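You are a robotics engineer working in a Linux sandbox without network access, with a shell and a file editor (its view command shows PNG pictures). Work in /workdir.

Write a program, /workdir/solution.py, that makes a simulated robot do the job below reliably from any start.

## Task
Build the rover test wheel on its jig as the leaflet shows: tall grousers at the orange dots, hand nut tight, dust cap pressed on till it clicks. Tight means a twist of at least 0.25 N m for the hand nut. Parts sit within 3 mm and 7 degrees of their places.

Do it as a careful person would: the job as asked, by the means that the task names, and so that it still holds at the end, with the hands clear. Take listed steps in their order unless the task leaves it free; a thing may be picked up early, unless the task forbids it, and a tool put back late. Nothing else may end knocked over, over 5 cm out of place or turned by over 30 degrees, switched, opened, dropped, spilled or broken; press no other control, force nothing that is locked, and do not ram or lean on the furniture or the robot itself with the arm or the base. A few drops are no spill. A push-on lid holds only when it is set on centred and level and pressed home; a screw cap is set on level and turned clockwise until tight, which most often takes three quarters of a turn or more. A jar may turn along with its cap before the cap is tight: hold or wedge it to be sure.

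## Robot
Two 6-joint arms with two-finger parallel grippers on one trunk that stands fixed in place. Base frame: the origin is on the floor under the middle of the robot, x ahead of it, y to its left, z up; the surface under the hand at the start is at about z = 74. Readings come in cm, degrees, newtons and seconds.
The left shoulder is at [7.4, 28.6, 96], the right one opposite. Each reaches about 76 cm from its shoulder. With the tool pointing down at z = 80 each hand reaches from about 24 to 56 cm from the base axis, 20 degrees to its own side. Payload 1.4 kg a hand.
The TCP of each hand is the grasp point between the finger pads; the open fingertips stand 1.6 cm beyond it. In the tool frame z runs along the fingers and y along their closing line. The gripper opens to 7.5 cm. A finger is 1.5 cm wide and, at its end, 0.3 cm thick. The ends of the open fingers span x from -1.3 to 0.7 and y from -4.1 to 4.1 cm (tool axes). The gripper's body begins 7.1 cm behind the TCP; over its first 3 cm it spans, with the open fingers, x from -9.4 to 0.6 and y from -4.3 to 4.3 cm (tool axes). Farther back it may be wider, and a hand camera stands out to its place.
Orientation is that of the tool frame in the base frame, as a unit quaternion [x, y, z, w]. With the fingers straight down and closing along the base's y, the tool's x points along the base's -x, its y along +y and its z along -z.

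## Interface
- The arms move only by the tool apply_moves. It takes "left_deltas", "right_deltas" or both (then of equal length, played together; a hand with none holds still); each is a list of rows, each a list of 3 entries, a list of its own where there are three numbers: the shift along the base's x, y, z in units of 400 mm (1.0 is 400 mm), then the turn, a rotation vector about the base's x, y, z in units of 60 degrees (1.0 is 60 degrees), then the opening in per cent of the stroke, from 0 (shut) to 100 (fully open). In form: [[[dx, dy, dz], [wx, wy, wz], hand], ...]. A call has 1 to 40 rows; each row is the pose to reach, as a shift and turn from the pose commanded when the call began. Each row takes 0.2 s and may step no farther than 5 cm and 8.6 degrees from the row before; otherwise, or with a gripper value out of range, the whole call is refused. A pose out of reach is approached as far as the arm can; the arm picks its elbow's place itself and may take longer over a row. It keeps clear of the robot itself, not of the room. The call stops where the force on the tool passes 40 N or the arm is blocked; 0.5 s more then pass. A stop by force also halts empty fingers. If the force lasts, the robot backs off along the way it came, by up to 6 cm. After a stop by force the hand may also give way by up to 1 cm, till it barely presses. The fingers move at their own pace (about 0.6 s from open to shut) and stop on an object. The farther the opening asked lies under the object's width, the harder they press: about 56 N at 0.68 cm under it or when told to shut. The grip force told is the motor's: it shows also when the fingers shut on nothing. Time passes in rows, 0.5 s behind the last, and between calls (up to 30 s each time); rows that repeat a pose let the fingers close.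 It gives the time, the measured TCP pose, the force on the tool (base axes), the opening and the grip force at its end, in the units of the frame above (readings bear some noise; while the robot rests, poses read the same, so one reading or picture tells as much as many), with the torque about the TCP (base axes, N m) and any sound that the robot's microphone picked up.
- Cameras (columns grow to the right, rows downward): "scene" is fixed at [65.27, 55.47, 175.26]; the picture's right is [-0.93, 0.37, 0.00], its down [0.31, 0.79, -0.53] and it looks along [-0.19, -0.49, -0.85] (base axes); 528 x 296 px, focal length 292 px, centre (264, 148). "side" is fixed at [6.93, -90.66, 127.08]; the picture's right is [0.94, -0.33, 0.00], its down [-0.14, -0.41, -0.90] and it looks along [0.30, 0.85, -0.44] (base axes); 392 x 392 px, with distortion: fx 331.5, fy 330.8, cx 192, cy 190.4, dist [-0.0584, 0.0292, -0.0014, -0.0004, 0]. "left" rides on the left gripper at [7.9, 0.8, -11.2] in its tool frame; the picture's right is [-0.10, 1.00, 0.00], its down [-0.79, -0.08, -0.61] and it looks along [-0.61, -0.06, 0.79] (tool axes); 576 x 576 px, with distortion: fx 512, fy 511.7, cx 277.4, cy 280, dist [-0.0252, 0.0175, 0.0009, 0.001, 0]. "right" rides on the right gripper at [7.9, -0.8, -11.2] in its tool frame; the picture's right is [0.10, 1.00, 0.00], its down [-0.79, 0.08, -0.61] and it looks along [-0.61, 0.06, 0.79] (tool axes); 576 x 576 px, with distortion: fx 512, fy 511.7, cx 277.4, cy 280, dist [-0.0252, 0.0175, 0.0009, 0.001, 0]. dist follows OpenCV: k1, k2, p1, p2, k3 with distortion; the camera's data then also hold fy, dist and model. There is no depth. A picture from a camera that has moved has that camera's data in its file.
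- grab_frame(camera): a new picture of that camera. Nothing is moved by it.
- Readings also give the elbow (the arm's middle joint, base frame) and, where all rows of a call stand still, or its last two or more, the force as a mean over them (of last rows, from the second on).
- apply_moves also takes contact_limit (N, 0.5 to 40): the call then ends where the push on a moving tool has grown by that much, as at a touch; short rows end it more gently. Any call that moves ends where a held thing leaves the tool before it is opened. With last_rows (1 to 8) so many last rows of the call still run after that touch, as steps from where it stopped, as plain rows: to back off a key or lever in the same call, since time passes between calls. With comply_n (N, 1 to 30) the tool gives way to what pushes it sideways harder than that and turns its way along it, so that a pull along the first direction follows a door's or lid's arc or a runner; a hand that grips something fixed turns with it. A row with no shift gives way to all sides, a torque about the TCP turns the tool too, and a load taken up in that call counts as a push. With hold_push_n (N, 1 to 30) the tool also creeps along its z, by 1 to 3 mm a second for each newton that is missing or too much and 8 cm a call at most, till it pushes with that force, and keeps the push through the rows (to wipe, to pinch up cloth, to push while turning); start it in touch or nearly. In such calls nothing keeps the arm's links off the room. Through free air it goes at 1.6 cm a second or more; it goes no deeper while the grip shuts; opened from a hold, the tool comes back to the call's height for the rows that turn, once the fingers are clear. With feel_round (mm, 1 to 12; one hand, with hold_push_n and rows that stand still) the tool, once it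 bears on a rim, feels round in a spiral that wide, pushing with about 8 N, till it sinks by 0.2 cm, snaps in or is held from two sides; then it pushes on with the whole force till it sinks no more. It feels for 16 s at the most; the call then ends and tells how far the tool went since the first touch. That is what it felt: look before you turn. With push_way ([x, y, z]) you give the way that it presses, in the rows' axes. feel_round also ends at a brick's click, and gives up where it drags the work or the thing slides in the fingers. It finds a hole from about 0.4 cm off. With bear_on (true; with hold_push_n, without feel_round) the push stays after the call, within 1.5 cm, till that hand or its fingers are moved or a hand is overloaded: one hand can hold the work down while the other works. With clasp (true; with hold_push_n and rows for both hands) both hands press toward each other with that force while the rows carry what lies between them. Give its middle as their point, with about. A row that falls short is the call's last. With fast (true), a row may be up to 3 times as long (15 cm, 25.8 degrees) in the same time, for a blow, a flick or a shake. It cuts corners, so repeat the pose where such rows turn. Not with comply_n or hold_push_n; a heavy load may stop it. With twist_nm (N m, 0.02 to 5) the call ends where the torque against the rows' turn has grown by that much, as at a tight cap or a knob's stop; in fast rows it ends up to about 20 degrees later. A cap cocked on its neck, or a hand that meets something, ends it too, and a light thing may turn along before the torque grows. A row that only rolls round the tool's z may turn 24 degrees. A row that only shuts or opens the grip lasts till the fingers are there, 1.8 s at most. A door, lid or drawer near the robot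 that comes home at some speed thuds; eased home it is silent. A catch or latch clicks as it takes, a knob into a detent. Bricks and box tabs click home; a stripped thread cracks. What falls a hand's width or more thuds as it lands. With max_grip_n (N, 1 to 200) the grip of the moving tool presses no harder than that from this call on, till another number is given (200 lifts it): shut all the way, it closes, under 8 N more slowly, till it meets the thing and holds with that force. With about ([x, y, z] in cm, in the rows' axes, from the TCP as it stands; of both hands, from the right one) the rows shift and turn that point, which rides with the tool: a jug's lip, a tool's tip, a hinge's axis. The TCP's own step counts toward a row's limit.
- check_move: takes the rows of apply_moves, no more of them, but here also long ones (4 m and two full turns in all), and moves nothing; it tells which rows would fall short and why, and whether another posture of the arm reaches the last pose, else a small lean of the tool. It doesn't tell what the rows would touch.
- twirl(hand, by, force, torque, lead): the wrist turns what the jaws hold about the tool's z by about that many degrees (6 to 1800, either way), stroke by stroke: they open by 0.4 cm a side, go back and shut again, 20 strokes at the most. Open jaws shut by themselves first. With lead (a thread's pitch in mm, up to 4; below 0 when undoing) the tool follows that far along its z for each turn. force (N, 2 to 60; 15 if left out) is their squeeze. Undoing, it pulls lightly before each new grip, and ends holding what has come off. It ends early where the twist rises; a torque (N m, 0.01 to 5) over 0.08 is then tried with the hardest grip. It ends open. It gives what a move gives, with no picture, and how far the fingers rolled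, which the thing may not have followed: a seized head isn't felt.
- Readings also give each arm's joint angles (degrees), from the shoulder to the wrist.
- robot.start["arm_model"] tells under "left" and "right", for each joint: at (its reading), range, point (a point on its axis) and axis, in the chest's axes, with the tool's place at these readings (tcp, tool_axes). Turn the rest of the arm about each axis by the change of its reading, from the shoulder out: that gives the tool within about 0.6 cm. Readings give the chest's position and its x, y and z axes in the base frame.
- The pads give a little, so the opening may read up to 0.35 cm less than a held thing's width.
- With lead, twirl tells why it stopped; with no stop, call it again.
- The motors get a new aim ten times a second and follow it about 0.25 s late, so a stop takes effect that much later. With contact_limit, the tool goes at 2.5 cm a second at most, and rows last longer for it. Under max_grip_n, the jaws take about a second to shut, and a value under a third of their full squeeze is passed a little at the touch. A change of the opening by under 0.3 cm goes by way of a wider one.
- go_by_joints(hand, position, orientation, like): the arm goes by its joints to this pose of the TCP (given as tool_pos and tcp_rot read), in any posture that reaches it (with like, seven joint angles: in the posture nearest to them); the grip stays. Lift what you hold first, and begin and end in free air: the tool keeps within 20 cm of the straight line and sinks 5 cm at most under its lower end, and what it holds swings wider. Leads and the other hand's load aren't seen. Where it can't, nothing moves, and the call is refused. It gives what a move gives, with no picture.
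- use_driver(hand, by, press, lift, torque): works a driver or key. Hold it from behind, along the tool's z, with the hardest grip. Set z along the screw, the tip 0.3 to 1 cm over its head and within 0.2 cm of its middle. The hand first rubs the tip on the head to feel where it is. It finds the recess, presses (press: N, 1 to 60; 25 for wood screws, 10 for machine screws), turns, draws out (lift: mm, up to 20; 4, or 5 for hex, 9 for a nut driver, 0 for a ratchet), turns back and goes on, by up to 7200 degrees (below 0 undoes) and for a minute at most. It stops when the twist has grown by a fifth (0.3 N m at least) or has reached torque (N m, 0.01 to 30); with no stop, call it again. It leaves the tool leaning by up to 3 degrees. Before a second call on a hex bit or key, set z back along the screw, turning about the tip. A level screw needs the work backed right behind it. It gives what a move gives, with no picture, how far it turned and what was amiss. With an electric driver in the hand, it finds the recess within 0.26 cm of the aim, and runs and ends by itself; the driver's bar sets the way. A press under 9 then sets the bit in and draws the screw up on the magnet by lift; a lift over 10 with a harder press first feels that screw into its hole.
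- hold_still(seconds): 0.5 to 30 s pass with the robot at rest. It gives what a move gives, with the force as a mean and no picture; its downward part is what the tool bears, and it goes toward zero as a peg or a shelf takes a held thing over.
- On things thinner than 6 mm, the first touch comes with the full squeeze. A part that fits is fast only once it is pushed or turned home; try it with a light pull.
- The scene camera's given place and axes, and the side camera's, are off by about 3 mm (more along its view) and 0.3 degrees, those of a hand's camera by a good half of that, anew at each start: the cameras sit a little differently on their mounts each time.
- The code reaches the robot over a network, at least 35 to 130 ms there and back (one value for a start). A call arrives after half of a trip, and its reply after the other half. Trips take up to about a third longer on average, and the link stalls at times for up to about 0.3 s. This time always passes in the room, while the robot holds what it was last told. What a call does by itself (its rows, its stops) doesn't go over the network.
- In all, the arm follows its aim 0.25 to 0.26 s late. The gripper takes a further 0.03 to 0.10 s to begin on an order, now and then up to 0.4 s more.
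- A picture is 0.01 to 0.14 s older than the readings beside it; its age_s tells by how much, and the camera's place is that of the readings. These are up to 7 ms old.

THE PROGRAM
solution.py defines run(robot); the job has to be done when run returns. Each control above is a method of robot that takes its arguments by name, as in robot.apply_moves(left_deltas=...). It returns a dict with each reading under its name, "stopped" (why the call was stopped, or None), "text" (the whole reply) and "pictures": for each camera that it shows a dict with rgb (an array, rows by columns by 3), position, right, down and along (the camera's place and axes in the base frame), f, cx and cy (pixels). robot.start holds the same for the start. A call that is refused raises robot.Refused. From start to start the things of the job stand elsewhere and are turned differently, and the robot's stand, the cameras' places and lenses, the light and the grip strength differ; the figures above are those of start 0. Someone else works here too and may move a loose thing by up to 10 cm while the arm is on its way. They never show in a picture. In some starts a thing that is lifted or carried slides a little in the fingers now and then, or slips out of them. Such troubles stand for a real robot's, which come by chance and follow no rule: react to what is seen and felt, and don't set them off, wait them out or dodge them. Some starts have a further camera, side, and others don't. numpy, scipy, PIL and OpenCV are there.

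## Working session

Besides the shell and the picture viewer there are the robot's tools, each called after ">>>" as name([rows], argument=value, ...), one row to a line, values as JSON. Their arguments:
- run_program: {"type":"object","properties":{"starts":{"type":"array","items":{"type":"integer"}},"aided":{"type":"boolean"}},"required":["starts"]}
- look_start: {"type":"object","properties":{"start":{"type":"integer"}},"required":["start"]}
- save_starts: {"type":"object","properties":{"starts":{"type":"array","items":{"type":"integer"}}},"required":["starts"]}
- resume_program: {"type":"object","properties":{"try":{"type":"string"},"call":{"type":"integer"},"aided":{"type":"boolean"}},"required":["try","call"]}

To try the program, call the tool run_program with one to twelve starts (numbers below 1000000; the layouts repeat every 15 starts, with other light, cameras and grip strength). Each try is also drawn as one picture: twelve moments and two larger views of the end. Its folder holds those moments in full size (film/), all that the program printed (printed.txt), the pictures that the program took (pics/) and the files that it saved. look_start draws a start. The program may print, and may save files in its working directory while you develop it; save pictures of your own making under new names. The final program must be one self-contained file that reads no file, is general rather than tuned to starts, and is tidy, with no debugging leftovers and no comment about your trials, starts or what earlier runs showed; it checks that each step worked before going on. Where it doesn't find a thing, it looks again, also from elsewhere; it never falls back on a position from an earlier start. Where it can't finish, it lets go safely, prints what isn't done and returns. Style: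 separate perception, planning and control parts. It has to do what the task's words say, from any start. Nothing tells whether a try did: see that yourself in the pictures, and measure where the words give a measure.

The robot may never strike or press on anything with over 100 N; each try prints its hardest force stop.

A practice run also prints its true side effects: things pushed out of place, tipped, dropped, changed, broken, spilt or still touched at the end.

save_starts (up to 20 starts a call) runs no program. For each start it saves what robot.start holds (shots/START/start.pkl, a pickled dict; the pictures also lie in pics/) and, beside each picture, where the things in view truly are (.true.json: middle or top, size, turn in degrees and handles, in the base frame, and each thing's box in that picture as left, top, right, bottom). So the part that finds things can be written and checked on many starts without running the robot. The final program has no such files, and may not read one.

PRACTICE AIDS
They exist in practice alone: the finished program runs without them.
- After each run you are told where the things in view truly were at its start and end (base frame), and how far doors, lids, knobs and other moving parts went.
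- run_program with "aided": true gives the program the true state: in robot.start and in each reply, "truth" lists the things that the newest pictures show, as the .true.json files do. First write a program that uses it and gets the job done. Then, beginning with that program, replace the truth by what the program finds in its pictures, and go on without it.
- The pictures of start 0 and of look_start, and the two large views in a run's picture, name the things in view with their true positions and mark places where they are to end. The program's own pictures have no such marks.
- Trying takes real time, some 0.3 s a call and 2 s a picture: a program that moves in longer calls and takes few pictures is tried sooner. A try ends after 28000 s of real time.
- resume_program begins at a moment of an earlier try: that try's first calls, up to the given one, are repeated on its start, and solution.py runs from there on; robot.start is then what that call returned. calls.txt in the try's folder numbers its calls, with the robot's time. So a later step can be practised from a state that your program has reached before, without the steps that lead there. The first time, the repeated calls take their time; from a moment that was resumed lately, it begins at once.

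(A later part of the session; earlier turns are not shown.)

```bash
cd /workdir; ls; wc -l src/*.py; cat dev.py
```

```text
bias.py
brief.py
c_tmp.py
cal.py
calls.py
cap1.png
cmp.py
depth.py
dev.py
devtail.py
drumT.pkl
dry.py
dry2.py
ed.py
err_006_start0.pkl
err_006_start2.pkl
final.py
held.py
ins.py
ins2.py
jigfits.py
jj.py
kin0.py
lags.py
lib0.py
looks.py
loose.py
m_nut.py
n.pkl
nutlog.py
old
pics
rec.py
regress.py
runs
seq.py
sheet.py
shots
show.py
snap.py
solution.py
src
start0
stock.py
t1.png
t1.py
t2.py
t3.py
t4.py
t5.py
t6.py
t7.py
t8.py
tile.py
v
wheelfits.py
   164 src/a_geometry.py
   122 src/b_robot.py
   249 src/c_parts.py
   338 src/d_vision.py
   472 src/e_bench.py
   481 src/f_planning.py
   207 src/g_control.py
   589 src/h_task.py
  2622 total
import glob,pickle,sys
def source(parts='abcdefghij'):
    return ''.join(open(f).read() for f in sorted(glob.glob('/workdir/src/*.py')) if f.split('/')[-1][0] in parts)
def load(g,parts='abcdefghij'):
    open('/tmp/_all.py','w').write(source(parts)); exec(compile(source(parts),'/tmp/_all.py','exec'),g)
    g['np'].set_printoptions(precision=2,suppress=True,linewidth=170)
def start(s): return pickle.load(open(f'/workdir/shots/{s}/start.pkl','rb'))
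def overlay(g,view,things,size=400,pad=10,others=(),box=None):
    import numpy as np, cv2
    P=[];F=[]
    for t in things:
        pts,found,n,sg,seen=g['match_edges'](view,t,[*view.hand,*others],2)
        u=view.project(g['transform'](t.pose,pts)); P.append(u); F.append(np.nan_to_num(np.linalg.norm(found-u,axis=1),nan=9)<1)
    P=np.vstack(P) if P else np.zeros((0,2)); F=np.concatenate(F) if F else []
    if box is not None: c,h=np.array(box[:2],float),box[2]
    elif len(P): c=(P.min(0)+P.max(0))/2; h=(P.max(0)-P.min(0)).max()/2+pad
    else: c,h=np.array([288,288.]),288
    z=size/(2*h); M=np.array([[z,0,size/2-z*c[0]],[0,z,size/2-z*c[1]]])
    im=cv2.warpAffine((255*(np.clip(view.image[:,:,::-1],0,255)/255)**.8).astype('uint8'),M,(size,size),flags=cv2.INTER_CUBIC)
    for u,f in zip(P,F): cv2.circle(im,tuple(np.round((M@np.r_[u,1])*16).astype(int).tolist()),16,(0,255,0) if f else (255,0,255),-1,cv2.LINE_AA,4)
    return im
def build(main=None):
    s=source()
    if main is None: s=s.replace('def run(robot):','def main(robot):')
    else: s=s.replace('def run(robot):','def _run(robot):')+'\n'+open(main).read()
    open('/workdir/solution.py','w').write(s+open('/workdir/devtail.py').read())
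class Done(BaseException): pass
class Replay:
    """plays a recorded run back"""
    class Refused(Exception): pass
    def __init__(s,run,upto=10**9):
        s.start,s.log=pickle.load(open(f'/workdir/runs/{run}/log.pkl','rb')); s.k=0; s.upto=upto
        s.pics=[f for f in sorted(glob.glob(f'/workdir/runs/{run}/pics/*.png'),key=lambda f:int(f.split('/')[-1].split('_')[0])) if not f.split('/')[-1].startswith('000_')]; s.p=0
    def __getattr__(s,name):
        def call(**kw):
            import cv2,copy
            if s.k>=min(len(s.log),s.upto): raise Done()
            n,k,r=s.log[s.k]
            if n!=name: print('replay diverges at',s.k,n,name); raise Done()
            s.k+=1; r=copy.deepcopy(r)
            for c,p in r['pictures'].items():
                assert c in s.pics[s.p]; p['rgb']=cv2.imread(s.pics[s.p])[:,:,::-1].copy(); s.p+=1
            return r
        return call
def load_dev(g,main=None):
    s=source().replace('def run(robot):','def main(robot):' if main is None else 'def _run(robot):')+('\n'+open(main).read() if main else '')+open('/workdir/devtail.py').read()
    open('/tmp/_all.py','w').write(s); g['ECHO']=True; exec(compile(s,'/tmp/_all.py','exec'),g)
def truth(s):
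    import json
    T={}
    for f in glob.glob(f'/workdir/shots/{s%15}/pics/*.true.json'):
        for t in json.load(open(f))['things']: T[(t['name'],tuple(t['centre']))]=t
    return list(T.values())
class Fake:
    """kinematic stand-in: no physics, start pictures only"""
    class Refused(Exception): pass
    def __init__(s,g,st): s.g=g; s.start=st; s.r=dict(st); s.t=0; s.rows=0
    def apply_moves(s,**kw):
        g=s.g; np=g['np']; R=g['Rotation']
        for side in ('left','right'):
            rows=kw.get(side+'_deltas')
            if rows:
                P=np.array([[0,0,0]]+[r[0] for r in rows])*40; W=R.from_rotvec(np.array([[0,0,0]]+[r[1] for r in rows])*60,degrees=True)
                assert len(rows)<=40 and np.linalg.norm(np.diff(P,axis=0),axis=1).max()<=5 and np.degrees((W[1:]*W[:-1].inv()).magnitude()).max()<=8.6,(np.diff(P,axis=0),np.degrees((W[1:]*W[:-1].inv()).magnitude()))
                s.r[side+'_tool_pos']=list(s.r[side+'_tool_pos']+P[-1]); s.r[side+'_tcp_rot']=list((W[-1]*R.from_quat(s.r[side+'_tcp_rot'])).as_quat()); s.r[side+'_grip_width']=rows[-1][2]*.075
                s.t+=.2*len(rows)+.6
        return dict(s.r,stopped=None,text='',time=s.t,pictures={})
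    def grab_frame(s,camera): return dict(pictures={camera:s.start['pictures'][camera]},text='',stopped=None)
def restore(g,start,L):
    """bench, eyes, view and held part of a saved look"""
    S={s.name:s for s in g['STEPS']}
    cal=g['Calibration'](start,L['jig']); cal.state,cal.covariance,cal.seen_at=L['cal'][0].copy(),L['cal'][1].copy(),dict(L['cal'][2])
    b=g['Bench'](L['jig']); T=lambda t:g['Thing'](S[t[0]],t[1].copy(),t[2])
    b.mounted=[T(t) for t in L['mounted']]; b.loose=[T(t) for t in L['loose']]
    v=g['HandView'](L['picture'],L['side'],L['joints'],L['camera'],L['opening'],L['load']); v.set_tool(L['tool'])
    return g['Eyes'](cal,b),v,L['held'] and T(L['held'])
def looks(run): return pickle.load(open(f'/workdir/runs/{run}/looks.pkl','rb'))
```

```bash
cd /workdir; cat src/h_task.py
```

```text
# ======================================================================================
# The task: getting about and finding things
# ======================================================================================

FULL_GRIP = 200


class Workplace:
    """The robot at its bench: it knows where things are and gets its hands there."""

    SURVEY_VIEWS, SEARCH_VIEWS = 14, 30

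    def __init__(self, robot):
        self.link = Link(robot)
        jig_pose = self.rough_jig_pose()
        self.calibration = Calibration(robot.start, jig_pose)
        self.bench = Bench(jig_pose)
        self.eyes = Eyes(self.calibration, self.bench)
        self.arms = [Arm(self.link, side, self.calibration) for side in SIDES]
        self.planner, self.lookout = Planner(self.bench, self.arms), None
        self.empty = {shape: list(seats) for shape, seats in STEPS.items()}

    @property
    def wanted(self):
        return {shape: len(seats) for shape, seats in self.empty.items()}

    def rough_jig_pose(self):
        """The likeliest place of the jig in any camera's picture."""
        chart, guesses = Chart((22, 78), (-40, 40), 0.5), []
        pictures = self.link.readings["pictures"]
        for again, camera in itertools.product((False, True), ("scene", "left", "right", "side")):
            if camera in pictures:
                view = View(self.link.picture(camera) if again else pictures[camera])
                guesses += guess_flat(view, JIG, chart, MAT_Z, count=1)
                if guesses and guesses[-1][0] > 0.55:
                    break
        if not guesses:
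            raise Trouble("the jig is not to be seen")
        return max(guesses, key=lambda guess: guess[0])[1]

    def travel(self, arm, tool, opening=None):
        """Takes a hand to a pose by a free way, with the other arm out of the way."""
        self.park(self.planner.other(arm))
        self.go(arm, arm.reachable(tool), opening)

    def go(self, arm, goal, opening=None, ignore=(), onward=(), trust=1.0):
        width = arm.opening if opening is None else max(opening, arm.opening)
        path, room = self.planner.route(arm, goal, width, ignore)
        arm.go(goal, path, np.maximum(1.4 * room, 1.5), opening, onward, trust)

    def park(self, arm):
        home = np.array([20.0 * SIDES[arm.side], 2, -2, 75, 0, 0])
        if norm(arm.joints - home) > 10:
            self.go(arm, home)

    def nearest_arm(self, point):
        return min(self.arms, key=lambda arm: norm(arm.chain.base[:2, 3] - point[:2]))

    def face(self, arm, thing, away, choice):
        """Turns a hand's camera on a thing; later choices look from other sides. Tells whether it could."""
        tools = self.planner.viewpoints(arm, thing.middle, away, tilt=-25)
        if not len(tools):
            return False
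        corners = np.unique(thing.shape.corners.round(1), axis=0)
        others = [other for other in self.bench.things if other is not thing]
        shown = np.array([in_sight(eye, thing, corners, others, 0.0).mean() for eye in (tools @ arm.camera)[:, :3, 3]])
        tools = tools[shown >= 0.8 * shown.max()]
        self.travel(arm, self.planner.spread_out(arm, tools[:25], choice + 1)[-1], None if arm.held else STROKE)
        return True

    def calibrate(self, arm):
        """Learns an arm's errors from views of the bare jig."""
        sighted, camera = 0, None
        for away in (31, 38, 27):
            tools = self.planner.viewpoints(arm, self.bench.jig.pose[:3, 3] + (0, 0, 4), away, tilt=-20)
            tools = tools[tools[:, 2, 3] > MAT_Z + STUD_TOP + 4]
            for tool in self.planner.spread_out(arm, tools[:60], 4) if len(tools) else ():
                self.travel(arm, tool, STROKE)
                view = arm.look()
                if camera is None:
                    camera = camera_on_hand(view)
                    arm.camera = view.camera = arm.camera if camera is None else camera
                    self.calibration.place(view)
                if self.eyes.sight_jig(view):
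                    sighted += 1
                    self.eyes.sight_holders(view)
            if sighted >= 3:
                return
        if not sighted:
            raise Trouble(f"the {arm.side} hand's camera does not find the jig")

    def roam(self, count, place=None):
        """So many views of the bench, one by one; the first ones show the place, if one is given."""
        for arm, tool in itertools.islice(self.lookout.tour(place), count):
            with contextlib.suppress(Trouble):
                self.travel(arm, tool, STROKE)
            view = arm.look()
            self.eyes.sight_holders(view)
            yield view

    def survey(self):
        """Learns the arms' errors, looks over the whole bench and takes stock of the loose parts."""
        for arm in self.arms[::-1]:
            self.calibrate(arm)
        self.lookout, views = Lookout(self.planner), []
        for view in self.roam(self.SURVEY_VIEWS):
            for fit in (self.eyes.spot_flat(view, shape) for shape in (DRUM, COVER)):
                if fit and fit.seen > 0.5:
                    self.eyes.learn_level(view, fit)
            views.append(view)
        for view in views:
            self.calibration.place(view)
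        self.eyes.reseat()
        self.eyes.take_stock(views, self.wanted)
        note("survey", [(shape.name, len(self.bench.find(shape))) for shape in STEPS if self.missing(shape)])
        self.search(STEPS)

    def missing(self, shape):
        return len(self.bench.find(shape)) < self.wanted[shape]

    def search(self, shapes, place=None):
        """Looks for the parts of these shapes that are missing, first round the place, if one is given."""
        views = self.roam(self.SEARCH_VIEWS, place)
        while any(map(self.missing, shapes)) and (view := next(views, None)):
            for shape in filter(self.missing, shapes):
                self.eyes.sight_kind(view, shape)
            note("search", [(shape.name, len(self.bench.find(shape))) for shape in shapes if self.missing(shape)])

    def standing(self, arm, thing, highest, expected=0.0):
        """How much higher than expected a part stands on the jig, seen from here or from elsewhere; or None."""
        heights = []
        for choice in range(4):
            arm = self.nearest_arm(thing.middle) if choice else arm
            if choice == 0 or self.face(arm, thing, 22, choice - 1):
                view = arm.look()
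                self.eyes.sight_wheel(view)
                height = self.eyes.sight_seated(view, thing, highest)
                heights += [] if height is None else [height - expected]
            if len(heights) > 1 or (heights and heights[0] < SEATED):
                break
        return min(heights, default=None)


# ======================================================================================
# The task: the nut
# ======================================================================================

class NutDriver:
    """Turns the nut down with one hand, stroke by stroke, and measures the twist that it bears."""

    # The running grip slips before the twist can do harm. The twist aimed at leaves room for the joints' friction.
    RUNNING_GRIP, SNUG_TWIST, TIGHT_TWIST = 40, 0.15, 0.55
    MOST_TURNS = 12

    def __init__(self, place, nut):
        self.place, self.nut = place, nut
        self.arm, self.grip, self.first, self.last = place.planner.best_stroke()
        self.height, self.snug, self.idle = THREAD_LENGTH, False, [0.12]

    @property
    def axis(self):
        return self.place.bench.jig.pose[:3, 3]

    @property
    def yaw(self):
        return self.first + wrap(yaw_of(self.arm.tool @ inv(self.grip.pose)) - self.first + 90) - 90

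    @property
    def twist(self):
        return self.arm.twist(self.axis) - np.median(self.idle)

    def tool(self, yaw, lift=0.0):
        return shift(*self.axis) @ shift(z=NUT_Z + self.height + lift) @ turn(Z, yaw) @ self.grip.pose

    def swing(self, start, end, lift):
        yaws = np.linspace(start, end, 3 + int(abs(end - start) / 8))
        return list(self.arm.reachable([self.tool(yaw, lift) for yaw in yaws]))

    def reach_down(self):
        """Brings the open fingers down beside the nut, by sight."""
        arm, eyes = self.arm, self.place.eyes
        self.place.travel(arm, self.tool(self.first, 2.8), self.grip.opening)
        view = arm.look()
        eyes.sight_wheel(view)
        height = eyes.sight_seated(view, self.nut, STUD_TOP - NUT_Z)
        self.height = self.height if height is None else max(height, 0.0)
        note(" screw", arm.side, self.first, self.last, tilt_of(self.grip.pose), self.height)
        hover = self.tool(self.first, 1.5)
        arm.go(arm.reachable(hover), onward=arm.straight(hover, self.tool(self.first), 0.6), trust=0.5)

    def take_hold(self, force):
        self.arm.set_opening(0.0, max_grip_n=force)
        if not self.grip.holds(self.arm.opening):
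            raise Trouble("the fingers missed the nut")

    def run_down(self):
        """Turns the nut through a stroke, or till it is snug."""
        self.take_hold(self.RUNNING_GRIP)
        try:
            self.arm.follow(self.swing(self.yaw, self.last, -0.25), trust=0.0, twist_nm=self.SNUG_TWIST)
        except Stopped:
            self.snug = True
            return
        self.snug = self.twist > self.SNUG_TWIST
        if not self.snug:
            self.idle.append(self.arm.twist(self.axis))
        note("  stroke", self.height, self.arm.twist(self.axis), (inv(self.place.bench.jig.pose) @ self.arm.tool @ inv(self.grip.pose))[:3, 3], self.arm.reading("grip_force"))

    def twist_home(self):
        """Turns the snug nut on, little by little. Gives the twist if it gets tight, else None."""
        self.take_hold(FULL_GRIP)
        twists = []
        for yaw in np.arange(self.yaw - 2, self.last, -2.0):
            self.arm.follow([self.arm.reachable(self.tool(yaw, -0.1))] * 2, trust=0.0)
            twists.append(self.twist)
            note("  twist", yaw, twists[-1], self.arm.reading("ft_torque"), self.arm.reading("grip_force"))
            # One reading may be far too high, so the twist has to last for three steps.
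            if len(twists) >= 3 and min(twists[-3:]) >= self.TIGHT_TWIST:
                return min(twists[-3:])
            if len(twists) >= 6 and np.median(twists[-3:]) < self.SNUG_TWIST:
                self.snug = False
                break
        return None

    def swing_back(self):
        yaw = self.yaw
        self.height = max(self.height - THREAD_PITCH * (self.first - yaw) / 360, 0.0)
        rows = [self.arm.reachable(self.tool(yaw))] * 2 + self.swing(yaw, self.first, 0.1)
        self.arm.follow(rows, self.grip.opening, trust=0.5)

    def screw(self):
        self.reach_down()
        for _ in range(math.ceil(360 * self.MOST_TURNS / (self.first - self.last))):
            if not self.snug:
                self.run_down()
            if self.snug and self.yaw > self.last + 14:
                twist = self.twist_home()
                if twist:
                    return twist
            if self.snug or self.yaw < self.last + 30:
                self.swing_back()
        raise Trouble("the nut does not get tight")

    def tighten(self):
        """Gives the twist (N m) that the tight nut has borne."""
        for tries_left in (3, 2, 1, 0):
            try:
                return self.screw()
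            except Trouble as trouble:
                note("TROUBLE", trouble)
                if not tries_left:
                    raise
            finally:
                self.arm.follow([self.arm.joints] * 2, self.grip.opening, trust=0.0)
                self.arm.lift(4.0)


# ======================================================================================
# The task: the leaflet's steps
# ======================================================================================

class Job(Workplace):
    """Takes the parts up one by one, puts them on the jig and sees that they are there."""

    MOST_SETBACKS = 8
    # The camera is least sure of depth, so a grouser is tried this far beyond its slot along the line of sight.
    GROUSER_AIMS = (0.04, 0.2, -0.13, 0.04, 0.3)

    def __init__(self, robot):
        super().__init__(robot)
        self.twist, self.doubts = None, []

    # ----- taking parts up and setting them down

    def inspect(self, move):
        """Looks at the part of a transfer from close by, till it is seen where the hand expects it."""
        arm, thing = move.arm, move.source.thing
        room = self.planner.room_at(arm, thing.pose @ move.taken, move.grip.opening, [thing])
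        for _ in range(3):
            expected = thing.pose
            self.travel(arm, self.planner.look_before(arm, expected @ move.taken, thing), STROKE)
            view = arm.look()
            self.eyes.sight_holders(view)
            if thing not in self.eyes.sight_kind(view, thing.shape, thing.middle):
                self.bench.forget(thing)
                raise Trouble(f"the {thing.shape.name} is not where it was")
            change = offset(inv(expected) @ thing.pose)
            note("pick", arm.side, thing.shape.name, thing.middle, "change", change, "cost", move.cost, "seat" if move.target.seat else "stage")
            if self.planner.room_at(arm, thing.pose @ move.taken, move.grip.opening, [thing]) < min(room - 0.25, 0.1):
                raise Trouble(f"the {thing.shape.name} has moved")
            if norm(change[:3]) < 2.0 and norm(change[3:]) < 15:
                return

    def pick(self, move):
        """Takes up the part of a transfer where it is seen to lie."""
        self.inspect(move)
        arm, thing, grip = move.arm, move.source.thing, move.grip
        grasp = thing.pose @ move.taken
        hover = shift(z=move.source.rise) @ grasp
        descent = arm.straight(hover, shift(z=-grip.press) @ grasp, 1.2)
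        arm.set_opening(grip.opening)
        self.go(arm, arm.reachable(hover), None, [thing], descent, trust=0.0)
        miss = (inv(arm.tool) @ grasp @ shift(*PAD))[:3, 3] - PAD
        if norm(miss) > 1.0:
            raise Trouble(f"the fingers do not get down to the {thing.shape.name}")
        arm.set_opening(0.0, max_grip_n=FULL_GRIP)
        note(" miss", miss, "width", arm.opening, grip.width)
        self.bench.forget(thing)
        if not grip.holds(arm.opening):
            raise Trouble(f"the fingers missed the {thing.shape.name}")
        arm.held, arm.bearing = Thing(thing.shape, shift(miss[X], 0, miss[Z]) @ inv(grip.pose)), True
        arm.lift(move.source.rise)
        self.check_held(arm, grip)

    def check_held(self, arm, grip):
        """Sees how the held part sits in the fingers. Gives the view, and the part as it blocks the sight."""
        view = arm.look()
        if not grip.holds(arm.opening):
            raise Trouble(f"the {arm.held.shape.name} has slipped out of the fingers")
        self.eyes.sight_held(view, arm.held)
        return view, [Thing(arm.held.shape, view.tool @ arm.held.pose)]

    def release(self, arm, grip, rise, resting=True):
        """Lets the held part go and draws the hand up. Gives the part."""
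        thing = Thing(arm.held.shape, arm.tool @ arm.held.pose)
        if resting:
            arm.set_bearing(False)
        arm.set_opening(grip.opening)
        arm.held = None
        arm.lift(rise)
        return thing

    def set_down(self, arm, grip, goal):
        """Sets the held part down at a pose on the bench."""
        self.travel(arm, shift(z=3.0) @ self.planner.resting_tool(arm, grip, goal))
        self.eyes.sight_holders(*self.check_held(arm, grip))
        tool = self.planner.resting_tool(arm, grip, goal)
        hover, rest = shift(z=1.5) @ tool, shift(z=-0.3) @ tool
        arm.go(arm.reachable(hover), onward=arm.straight(hover, rest, 0.5), trust=0.0)
        note(" set down", offset(inv(goal) @ arm.tool @ arm.held.pose))
        thing = self.release(arm, grip, 4.0)
        thing.pose = shift(*(thing.pose - goal)[:2, 3]) @ goal
        self.bench.loose.append(thing)

    def recover(self, move):
        """Frees the hand after a transfer has failed; a part that it still holds is set down."""
        arm = move.arm
        for tries_left in (2, 1, 0):
            try:
                if not (arm.held and move.grip.holds(arm.opening)):
                    arm.held = None
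                    arm.set_opening(max(move.grip.opening, arm.opening))
                    arm.lift(4.0)
                    return
                foot = transform(arm.tool @ arm.held.pose, arm.held.shape.corners)[:, Z].min()
                on_jig = norm((arm.tool - self.bench.jig.pose)[:2, 3]) < 12
                arm.lift(max(MAT_Z + STUD_TOP + 1 - foot, 0.5) if on_jig else 2.0)
                self.set_down(arm, move.grip, self.planner.refuge(move) if tries_left else move.origin)
                return
            except Trouble as trouble:
                note("TROUBLE", trouble)
                if not tries_left:
                    raise

    # ----- putting parts on the jig

    def approach(self, move):
        """Brings the held part over its seat, and both into sight. The spacer and the drum may hide the jig."""
        arm, seat = move.arm, move.target.seat
        for choice in range(3):
            if choice and self.face(arm, self.bench.landmark, 26, choice - 1):
                self.eyes.sight_wheel(*self.check_held(arm, move.grip))
            self.travel(arm, shift(z=seat.clear) @ self.bench.seat_pose(seat) @ move.twin @ inv(arm.held.pose))
            if self.eyes.sight_wheel(*self.check_held(arm, move.grip)) or seat.shape in (SPACER, DRUM):
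                return

    def align(self, move, beyond):
        """Lines the held part up by sight, so far beyond its seat. Gives the pose that it is aimed at."""
        arm, seat = move.arm, move.target.seat
        self.approach(move)
        for count in range(5):
            if count == 1:
                self.eyes.sight_wheel(*self.check_held(arm, move.grip))
            goal = self.bench.seat_pose(seat) @ move.twin
            if count < 2: truly(self, arm, goal)
            goal = shift(*beyond * unit((goal - arm.tool @ arm.camera)[:2, 3])) @ goal
            if self.planner.room_at(arm, shift(z=move.target.drop) @ goal @ inv(arm.held.pose), arm.opening) < -0.3:
                raise Trouble(f"the {seat.shape.name} sits badly in the fingers")
            hover = shift(z=seat.clear) @ goal
            error = offset(inv(hover) @ arm.tool @ arm.held.pose)
            note("  err", error)
            if norm(error[:2]) < seat.play and norm(error[3:]) < 1.5:
                break
            arm.go(arm.reachable(hover @ inv(arm.held.pose)), trust=0.6)
        return goal

    def lower(self, arm, goal, height, step, trust=0.0):
        """Lowers the held part toward a height over the goal."""
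        wanted = shift(z=height) @ goal
        arm.slide(wanted @ inv(arm.held.pose), step, trust)
        note(" lower", height, offset(inv(wanted) @ arm.tool @ arm.held.pose))

    def feel(self, arm, goal, height, radii):
        """Circles round the goal with a light push, so that the held part may slip into its guide."""
        angles = np.arange(0, 1080, 45.0)
        circles = [shift(radius * math.cos(angle * RAD), radius * math.sin(angle * RAD), height)
                   for radius, angle in zip(np.linspace(*radii, len(angles)), angles)]
        tools = np.array(circles + [shift(z=height)] * 2) @ goal @ inv(arm.held.pose)
        arm.follow(list(arm.reachable(tools)), trust=0.0)
        note(" FEEL", radii, offset(inv(shift(z=height) @ goal) @ arm.tool @ arm.held.pose))

    def sink(self, arm, goal, height, step, enough, feeling=True):
        """Lowers the held part toward a height, feeling about if need be. Tells whether it got low enough."""
        def sunk():
            error = (arm.tool @ arm.held.pose - goal)[:3, 3]
            return self.link.clicked or (error[Z] < enough and norm(error[:2]) < 0.6)

        self.lower(arm, goal, height, step)
        for radii in ((0.25, 0.5), (0.5, 0.8)) if feeling else ():
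            if not sunk():
                reached = (arm.tool @ arm.held.pose - goal)[Z, 3]
                self.feel(arm, goal, max(height, reached - 1.0), radii)
                if height < reached - 1.0:
                    self.lower(arm, goal, height, step)
        return sunk()

    def enter(self, arm, seat, goal):
        """Lowers the held part into the mouth of its guide. Tells whether it went in."""
        if seat.clear > seat.entry + 2:
            self.lower(arm, goal, seat.entry + 0.8, 1.2, trust=0.7)
        slotted = seat.shape in GROUSERS
        sunk = self.sink(arm, goal, seat.entry - 1.2, 0.4, seat.entry - 0.6, feeling=not slotted)
        outside = slotted and (inv(self.bench.seat_pose(seat)) @ arm.tool @ arm.held.pose)[X, 3] > 0.35
        return sunk and not outside

    def insert(self, move):
        """Threads the held part on to its guide and takes it down to where it is let go."""
        arm, seat, drop = move.arm, move.target.seat, move.target.drop
        self.link.sounds.clear()
        for beyond in self.GROUSER_AIMS if seat.shape in GROUSERS else (0.0, 0.1, -0.1):
            goal = self.align(move, beyond)
            if self.enter(arm, seat, goal):
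                if seat.shape is CAP:
                    if self.click_home(arm):
                        return
                elif self.sink(arm, goal, drop or -0.4, 0.9, drop + 1.0 if drop else SEATED):
                    return
            arm.lift(max(seat.clear - (arm.tool @ arm.held.pose - goal)[Z, 3], 0.5))
        raise Trouble(f"the {seat.shape.name} does not go in")

    def click_home(self, arm):
        """Presses the held cap down, harder and harder, till it clicks. Tells whether it did."""
        for force in range(4, 29, 4):
            if self.link.clicked or not arm.press(force):
                break
            note(" press", force, (inv(self.bench.jig.pose) @ arm.tool @ arm.held.pose)[:3, 3], tilt_of(arm.tool @ arm.held.pose), arm.reading("ft_force"))
        arm.press(0.0)
        return self.link.clicked

    def work_down(self, move):
        """Takes hold of a part that has stuck where it was let go, and works it down."""
        arm, grip, drop = move.arm, move.grip, move.target.drop
        goal = self.bench.seat_pose(move.target.seat) @ move.twin
        self.travel(arm, shift(z=drop + 3.0) @ goal @ grip.pose, grip.opening)
        arm.slide(shift(z=drop) @ goal @ grip.pose, 0.8)
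        arm.set_opening(0.0, max_grip_n=FULL_GRIP)
        arm.held, arm.bearing = Thing(move.target.seat.shape, inv(grip.pose)), False
        self.feel(arm, goal, drop - 0.5, (0.3, 0.1))
        self.release(arm, grip, 4.0)

    def mount(self, move):
        """Brings the held part to its seat and sees that it is there."""
        arm, seat, drop = move.arm, move.target.seat, move.target.drop
        self.insert(move)
        self.release(arm, move.grip, min(seat.clear - drop, 7.0), resting=not drop)
        thing = Thing(seat.shape, self.bench.jig.pose @ seat.pose, seat.pose)
        self.bench.mounted.append(thing)
        expected = THREAD_LENGTH if seat.shape is NUT else 0.0
        height = self.standing(arm, thing, seat.entry, expected)
        note(" STANDING", height)
        if height is None:
            self.bench.mounted.remove(thing)
            self.search([seat.shape], thing.middle)
            if not self.missing(seat.shape):
                raise Trouble(f"the {seat.shape.name} has fallen off")
            self.bench.mounted.append(thing)
        self.empty[seat.shape].remove(seat)
        if height is not None and height > SEATED and seat.shape is not CAP:
            self.work_down(move)
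            height = self.standing(arm, thing, seat.entry, expected)
            note(" STANDING", height)
        if height is None or height > SEATED:
            self.doubts.append(f"a {seat.shape.name} is not seen to sit in its place")

    def tighten(self):
        nut = self.bench.find(NUT, self.bench.mounted)[0]
        driver = NutDriver(self, nut)
        self.twist = driver.tighten()
        height = self.standing(driver.arm, nut, STUD_TOP - NUT_Z)
        note(" STANDING", height)
        if height is None or height > SEATED:
            self.doubts.append("the hand nut is tight, but not seen to be down on the washer")

    # ----- the leaflet

    def carry_out(self, move):
        """Makes a transfer. Tells whether it went well; if not, the hand is freed and the part is looked for."""
        try:
            self.pick(move)
            if move.target.seat:
                self.mount(move)
            else:
                self.set_down(move.arm, move.grip, move.target.pose @ move.twin)
            return True
        except Trouble as trouble:
            note("TROUBLE", trouble)
            place = move.arm.tool[:3, 3]
            self.planner.shun(move)
            self.recover(move)
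            self.search([move.source.thing.shape], place)
            return False

    def install(self, shape):
        """Fills all seats for parts of one shape."""
        setbacks = 0
        while self.empty[shape]:
            if setbacks > self.MOST_SETBACKS:
                raise Trouble(f"the {shape.name} does not get to its place")
            if not self.bench.find(shape):
                self.search([shape], self.bench.jig.middle)
            if not self.bench.find(shape):
                raise Trouble(f"no {shape.name} is to be found")
            move = self.planner.next_transfer(self.empty[shape])
            if move is None:
                # No grip suits the parts as they are thought to lie, so they are looked at afresh.
                note("TROUBLE no grip")
                place = self.bench.find(shape)[0].middle
                for thing in self.bench.find(shape):
                    self.bench.forget(thing)
                self.search([shape], place)
                setbacks += 2
            elif self.carry_out(move):
                setbacks = 0 if move.target.seat else setbacks + 0.5
            else:
                setbacks += 1

    def build(self):
        self.survey()
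        for shape in STEPS:
            self.install(shape)
            if shape is NUT:
                self.tighten()

    def withdraw(self):
        """Takes both hands clear. A part that is still held is lowered on to what lies below it."""
        for arm in self.arms:
            if arm.held:
                foot = transform(arm.tool @ arm.held.pose, arm.held.shape.corners)[:, Z].min()
                with contextlib.suppress(Trouble):
                    arm.slide(shift(z=MAT_Z - foot) @ arm.tool, 0.5, contact_limit=15)
                arm.set_opening(min(arm.opening + 1.5, STROKE))
                arm.held = None
            for rise in (0.0, 8.0):
                with contextlib.suppress(Trouble):
                    if rise:
                        arm.lift(rise)
                    self.park(arm)
                    break

    def report(self):
        undone = [f"{count} x {shape.name} not fitted" for shape, count in self.wanted.items() if count]
        undone += ["the hand nut is not tight"] * (self.twist is None) + self.doubts
        if undone:
            return "Not done: " + "; ".join(undone) + "."
        return f"The wheel is built: the hand nut bore {self.twist:.2f} N m and the dust cap clicked."


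def run(robot):
    job = None
    try:
        job = Job(robot)
        job.build()
    except Trouble as trouble:
        print(f"Stopped: {trouble}.")
    if job:
        job.withdraw()
    print(job.report() if job else "Not done: the wheel is not begun.")
```

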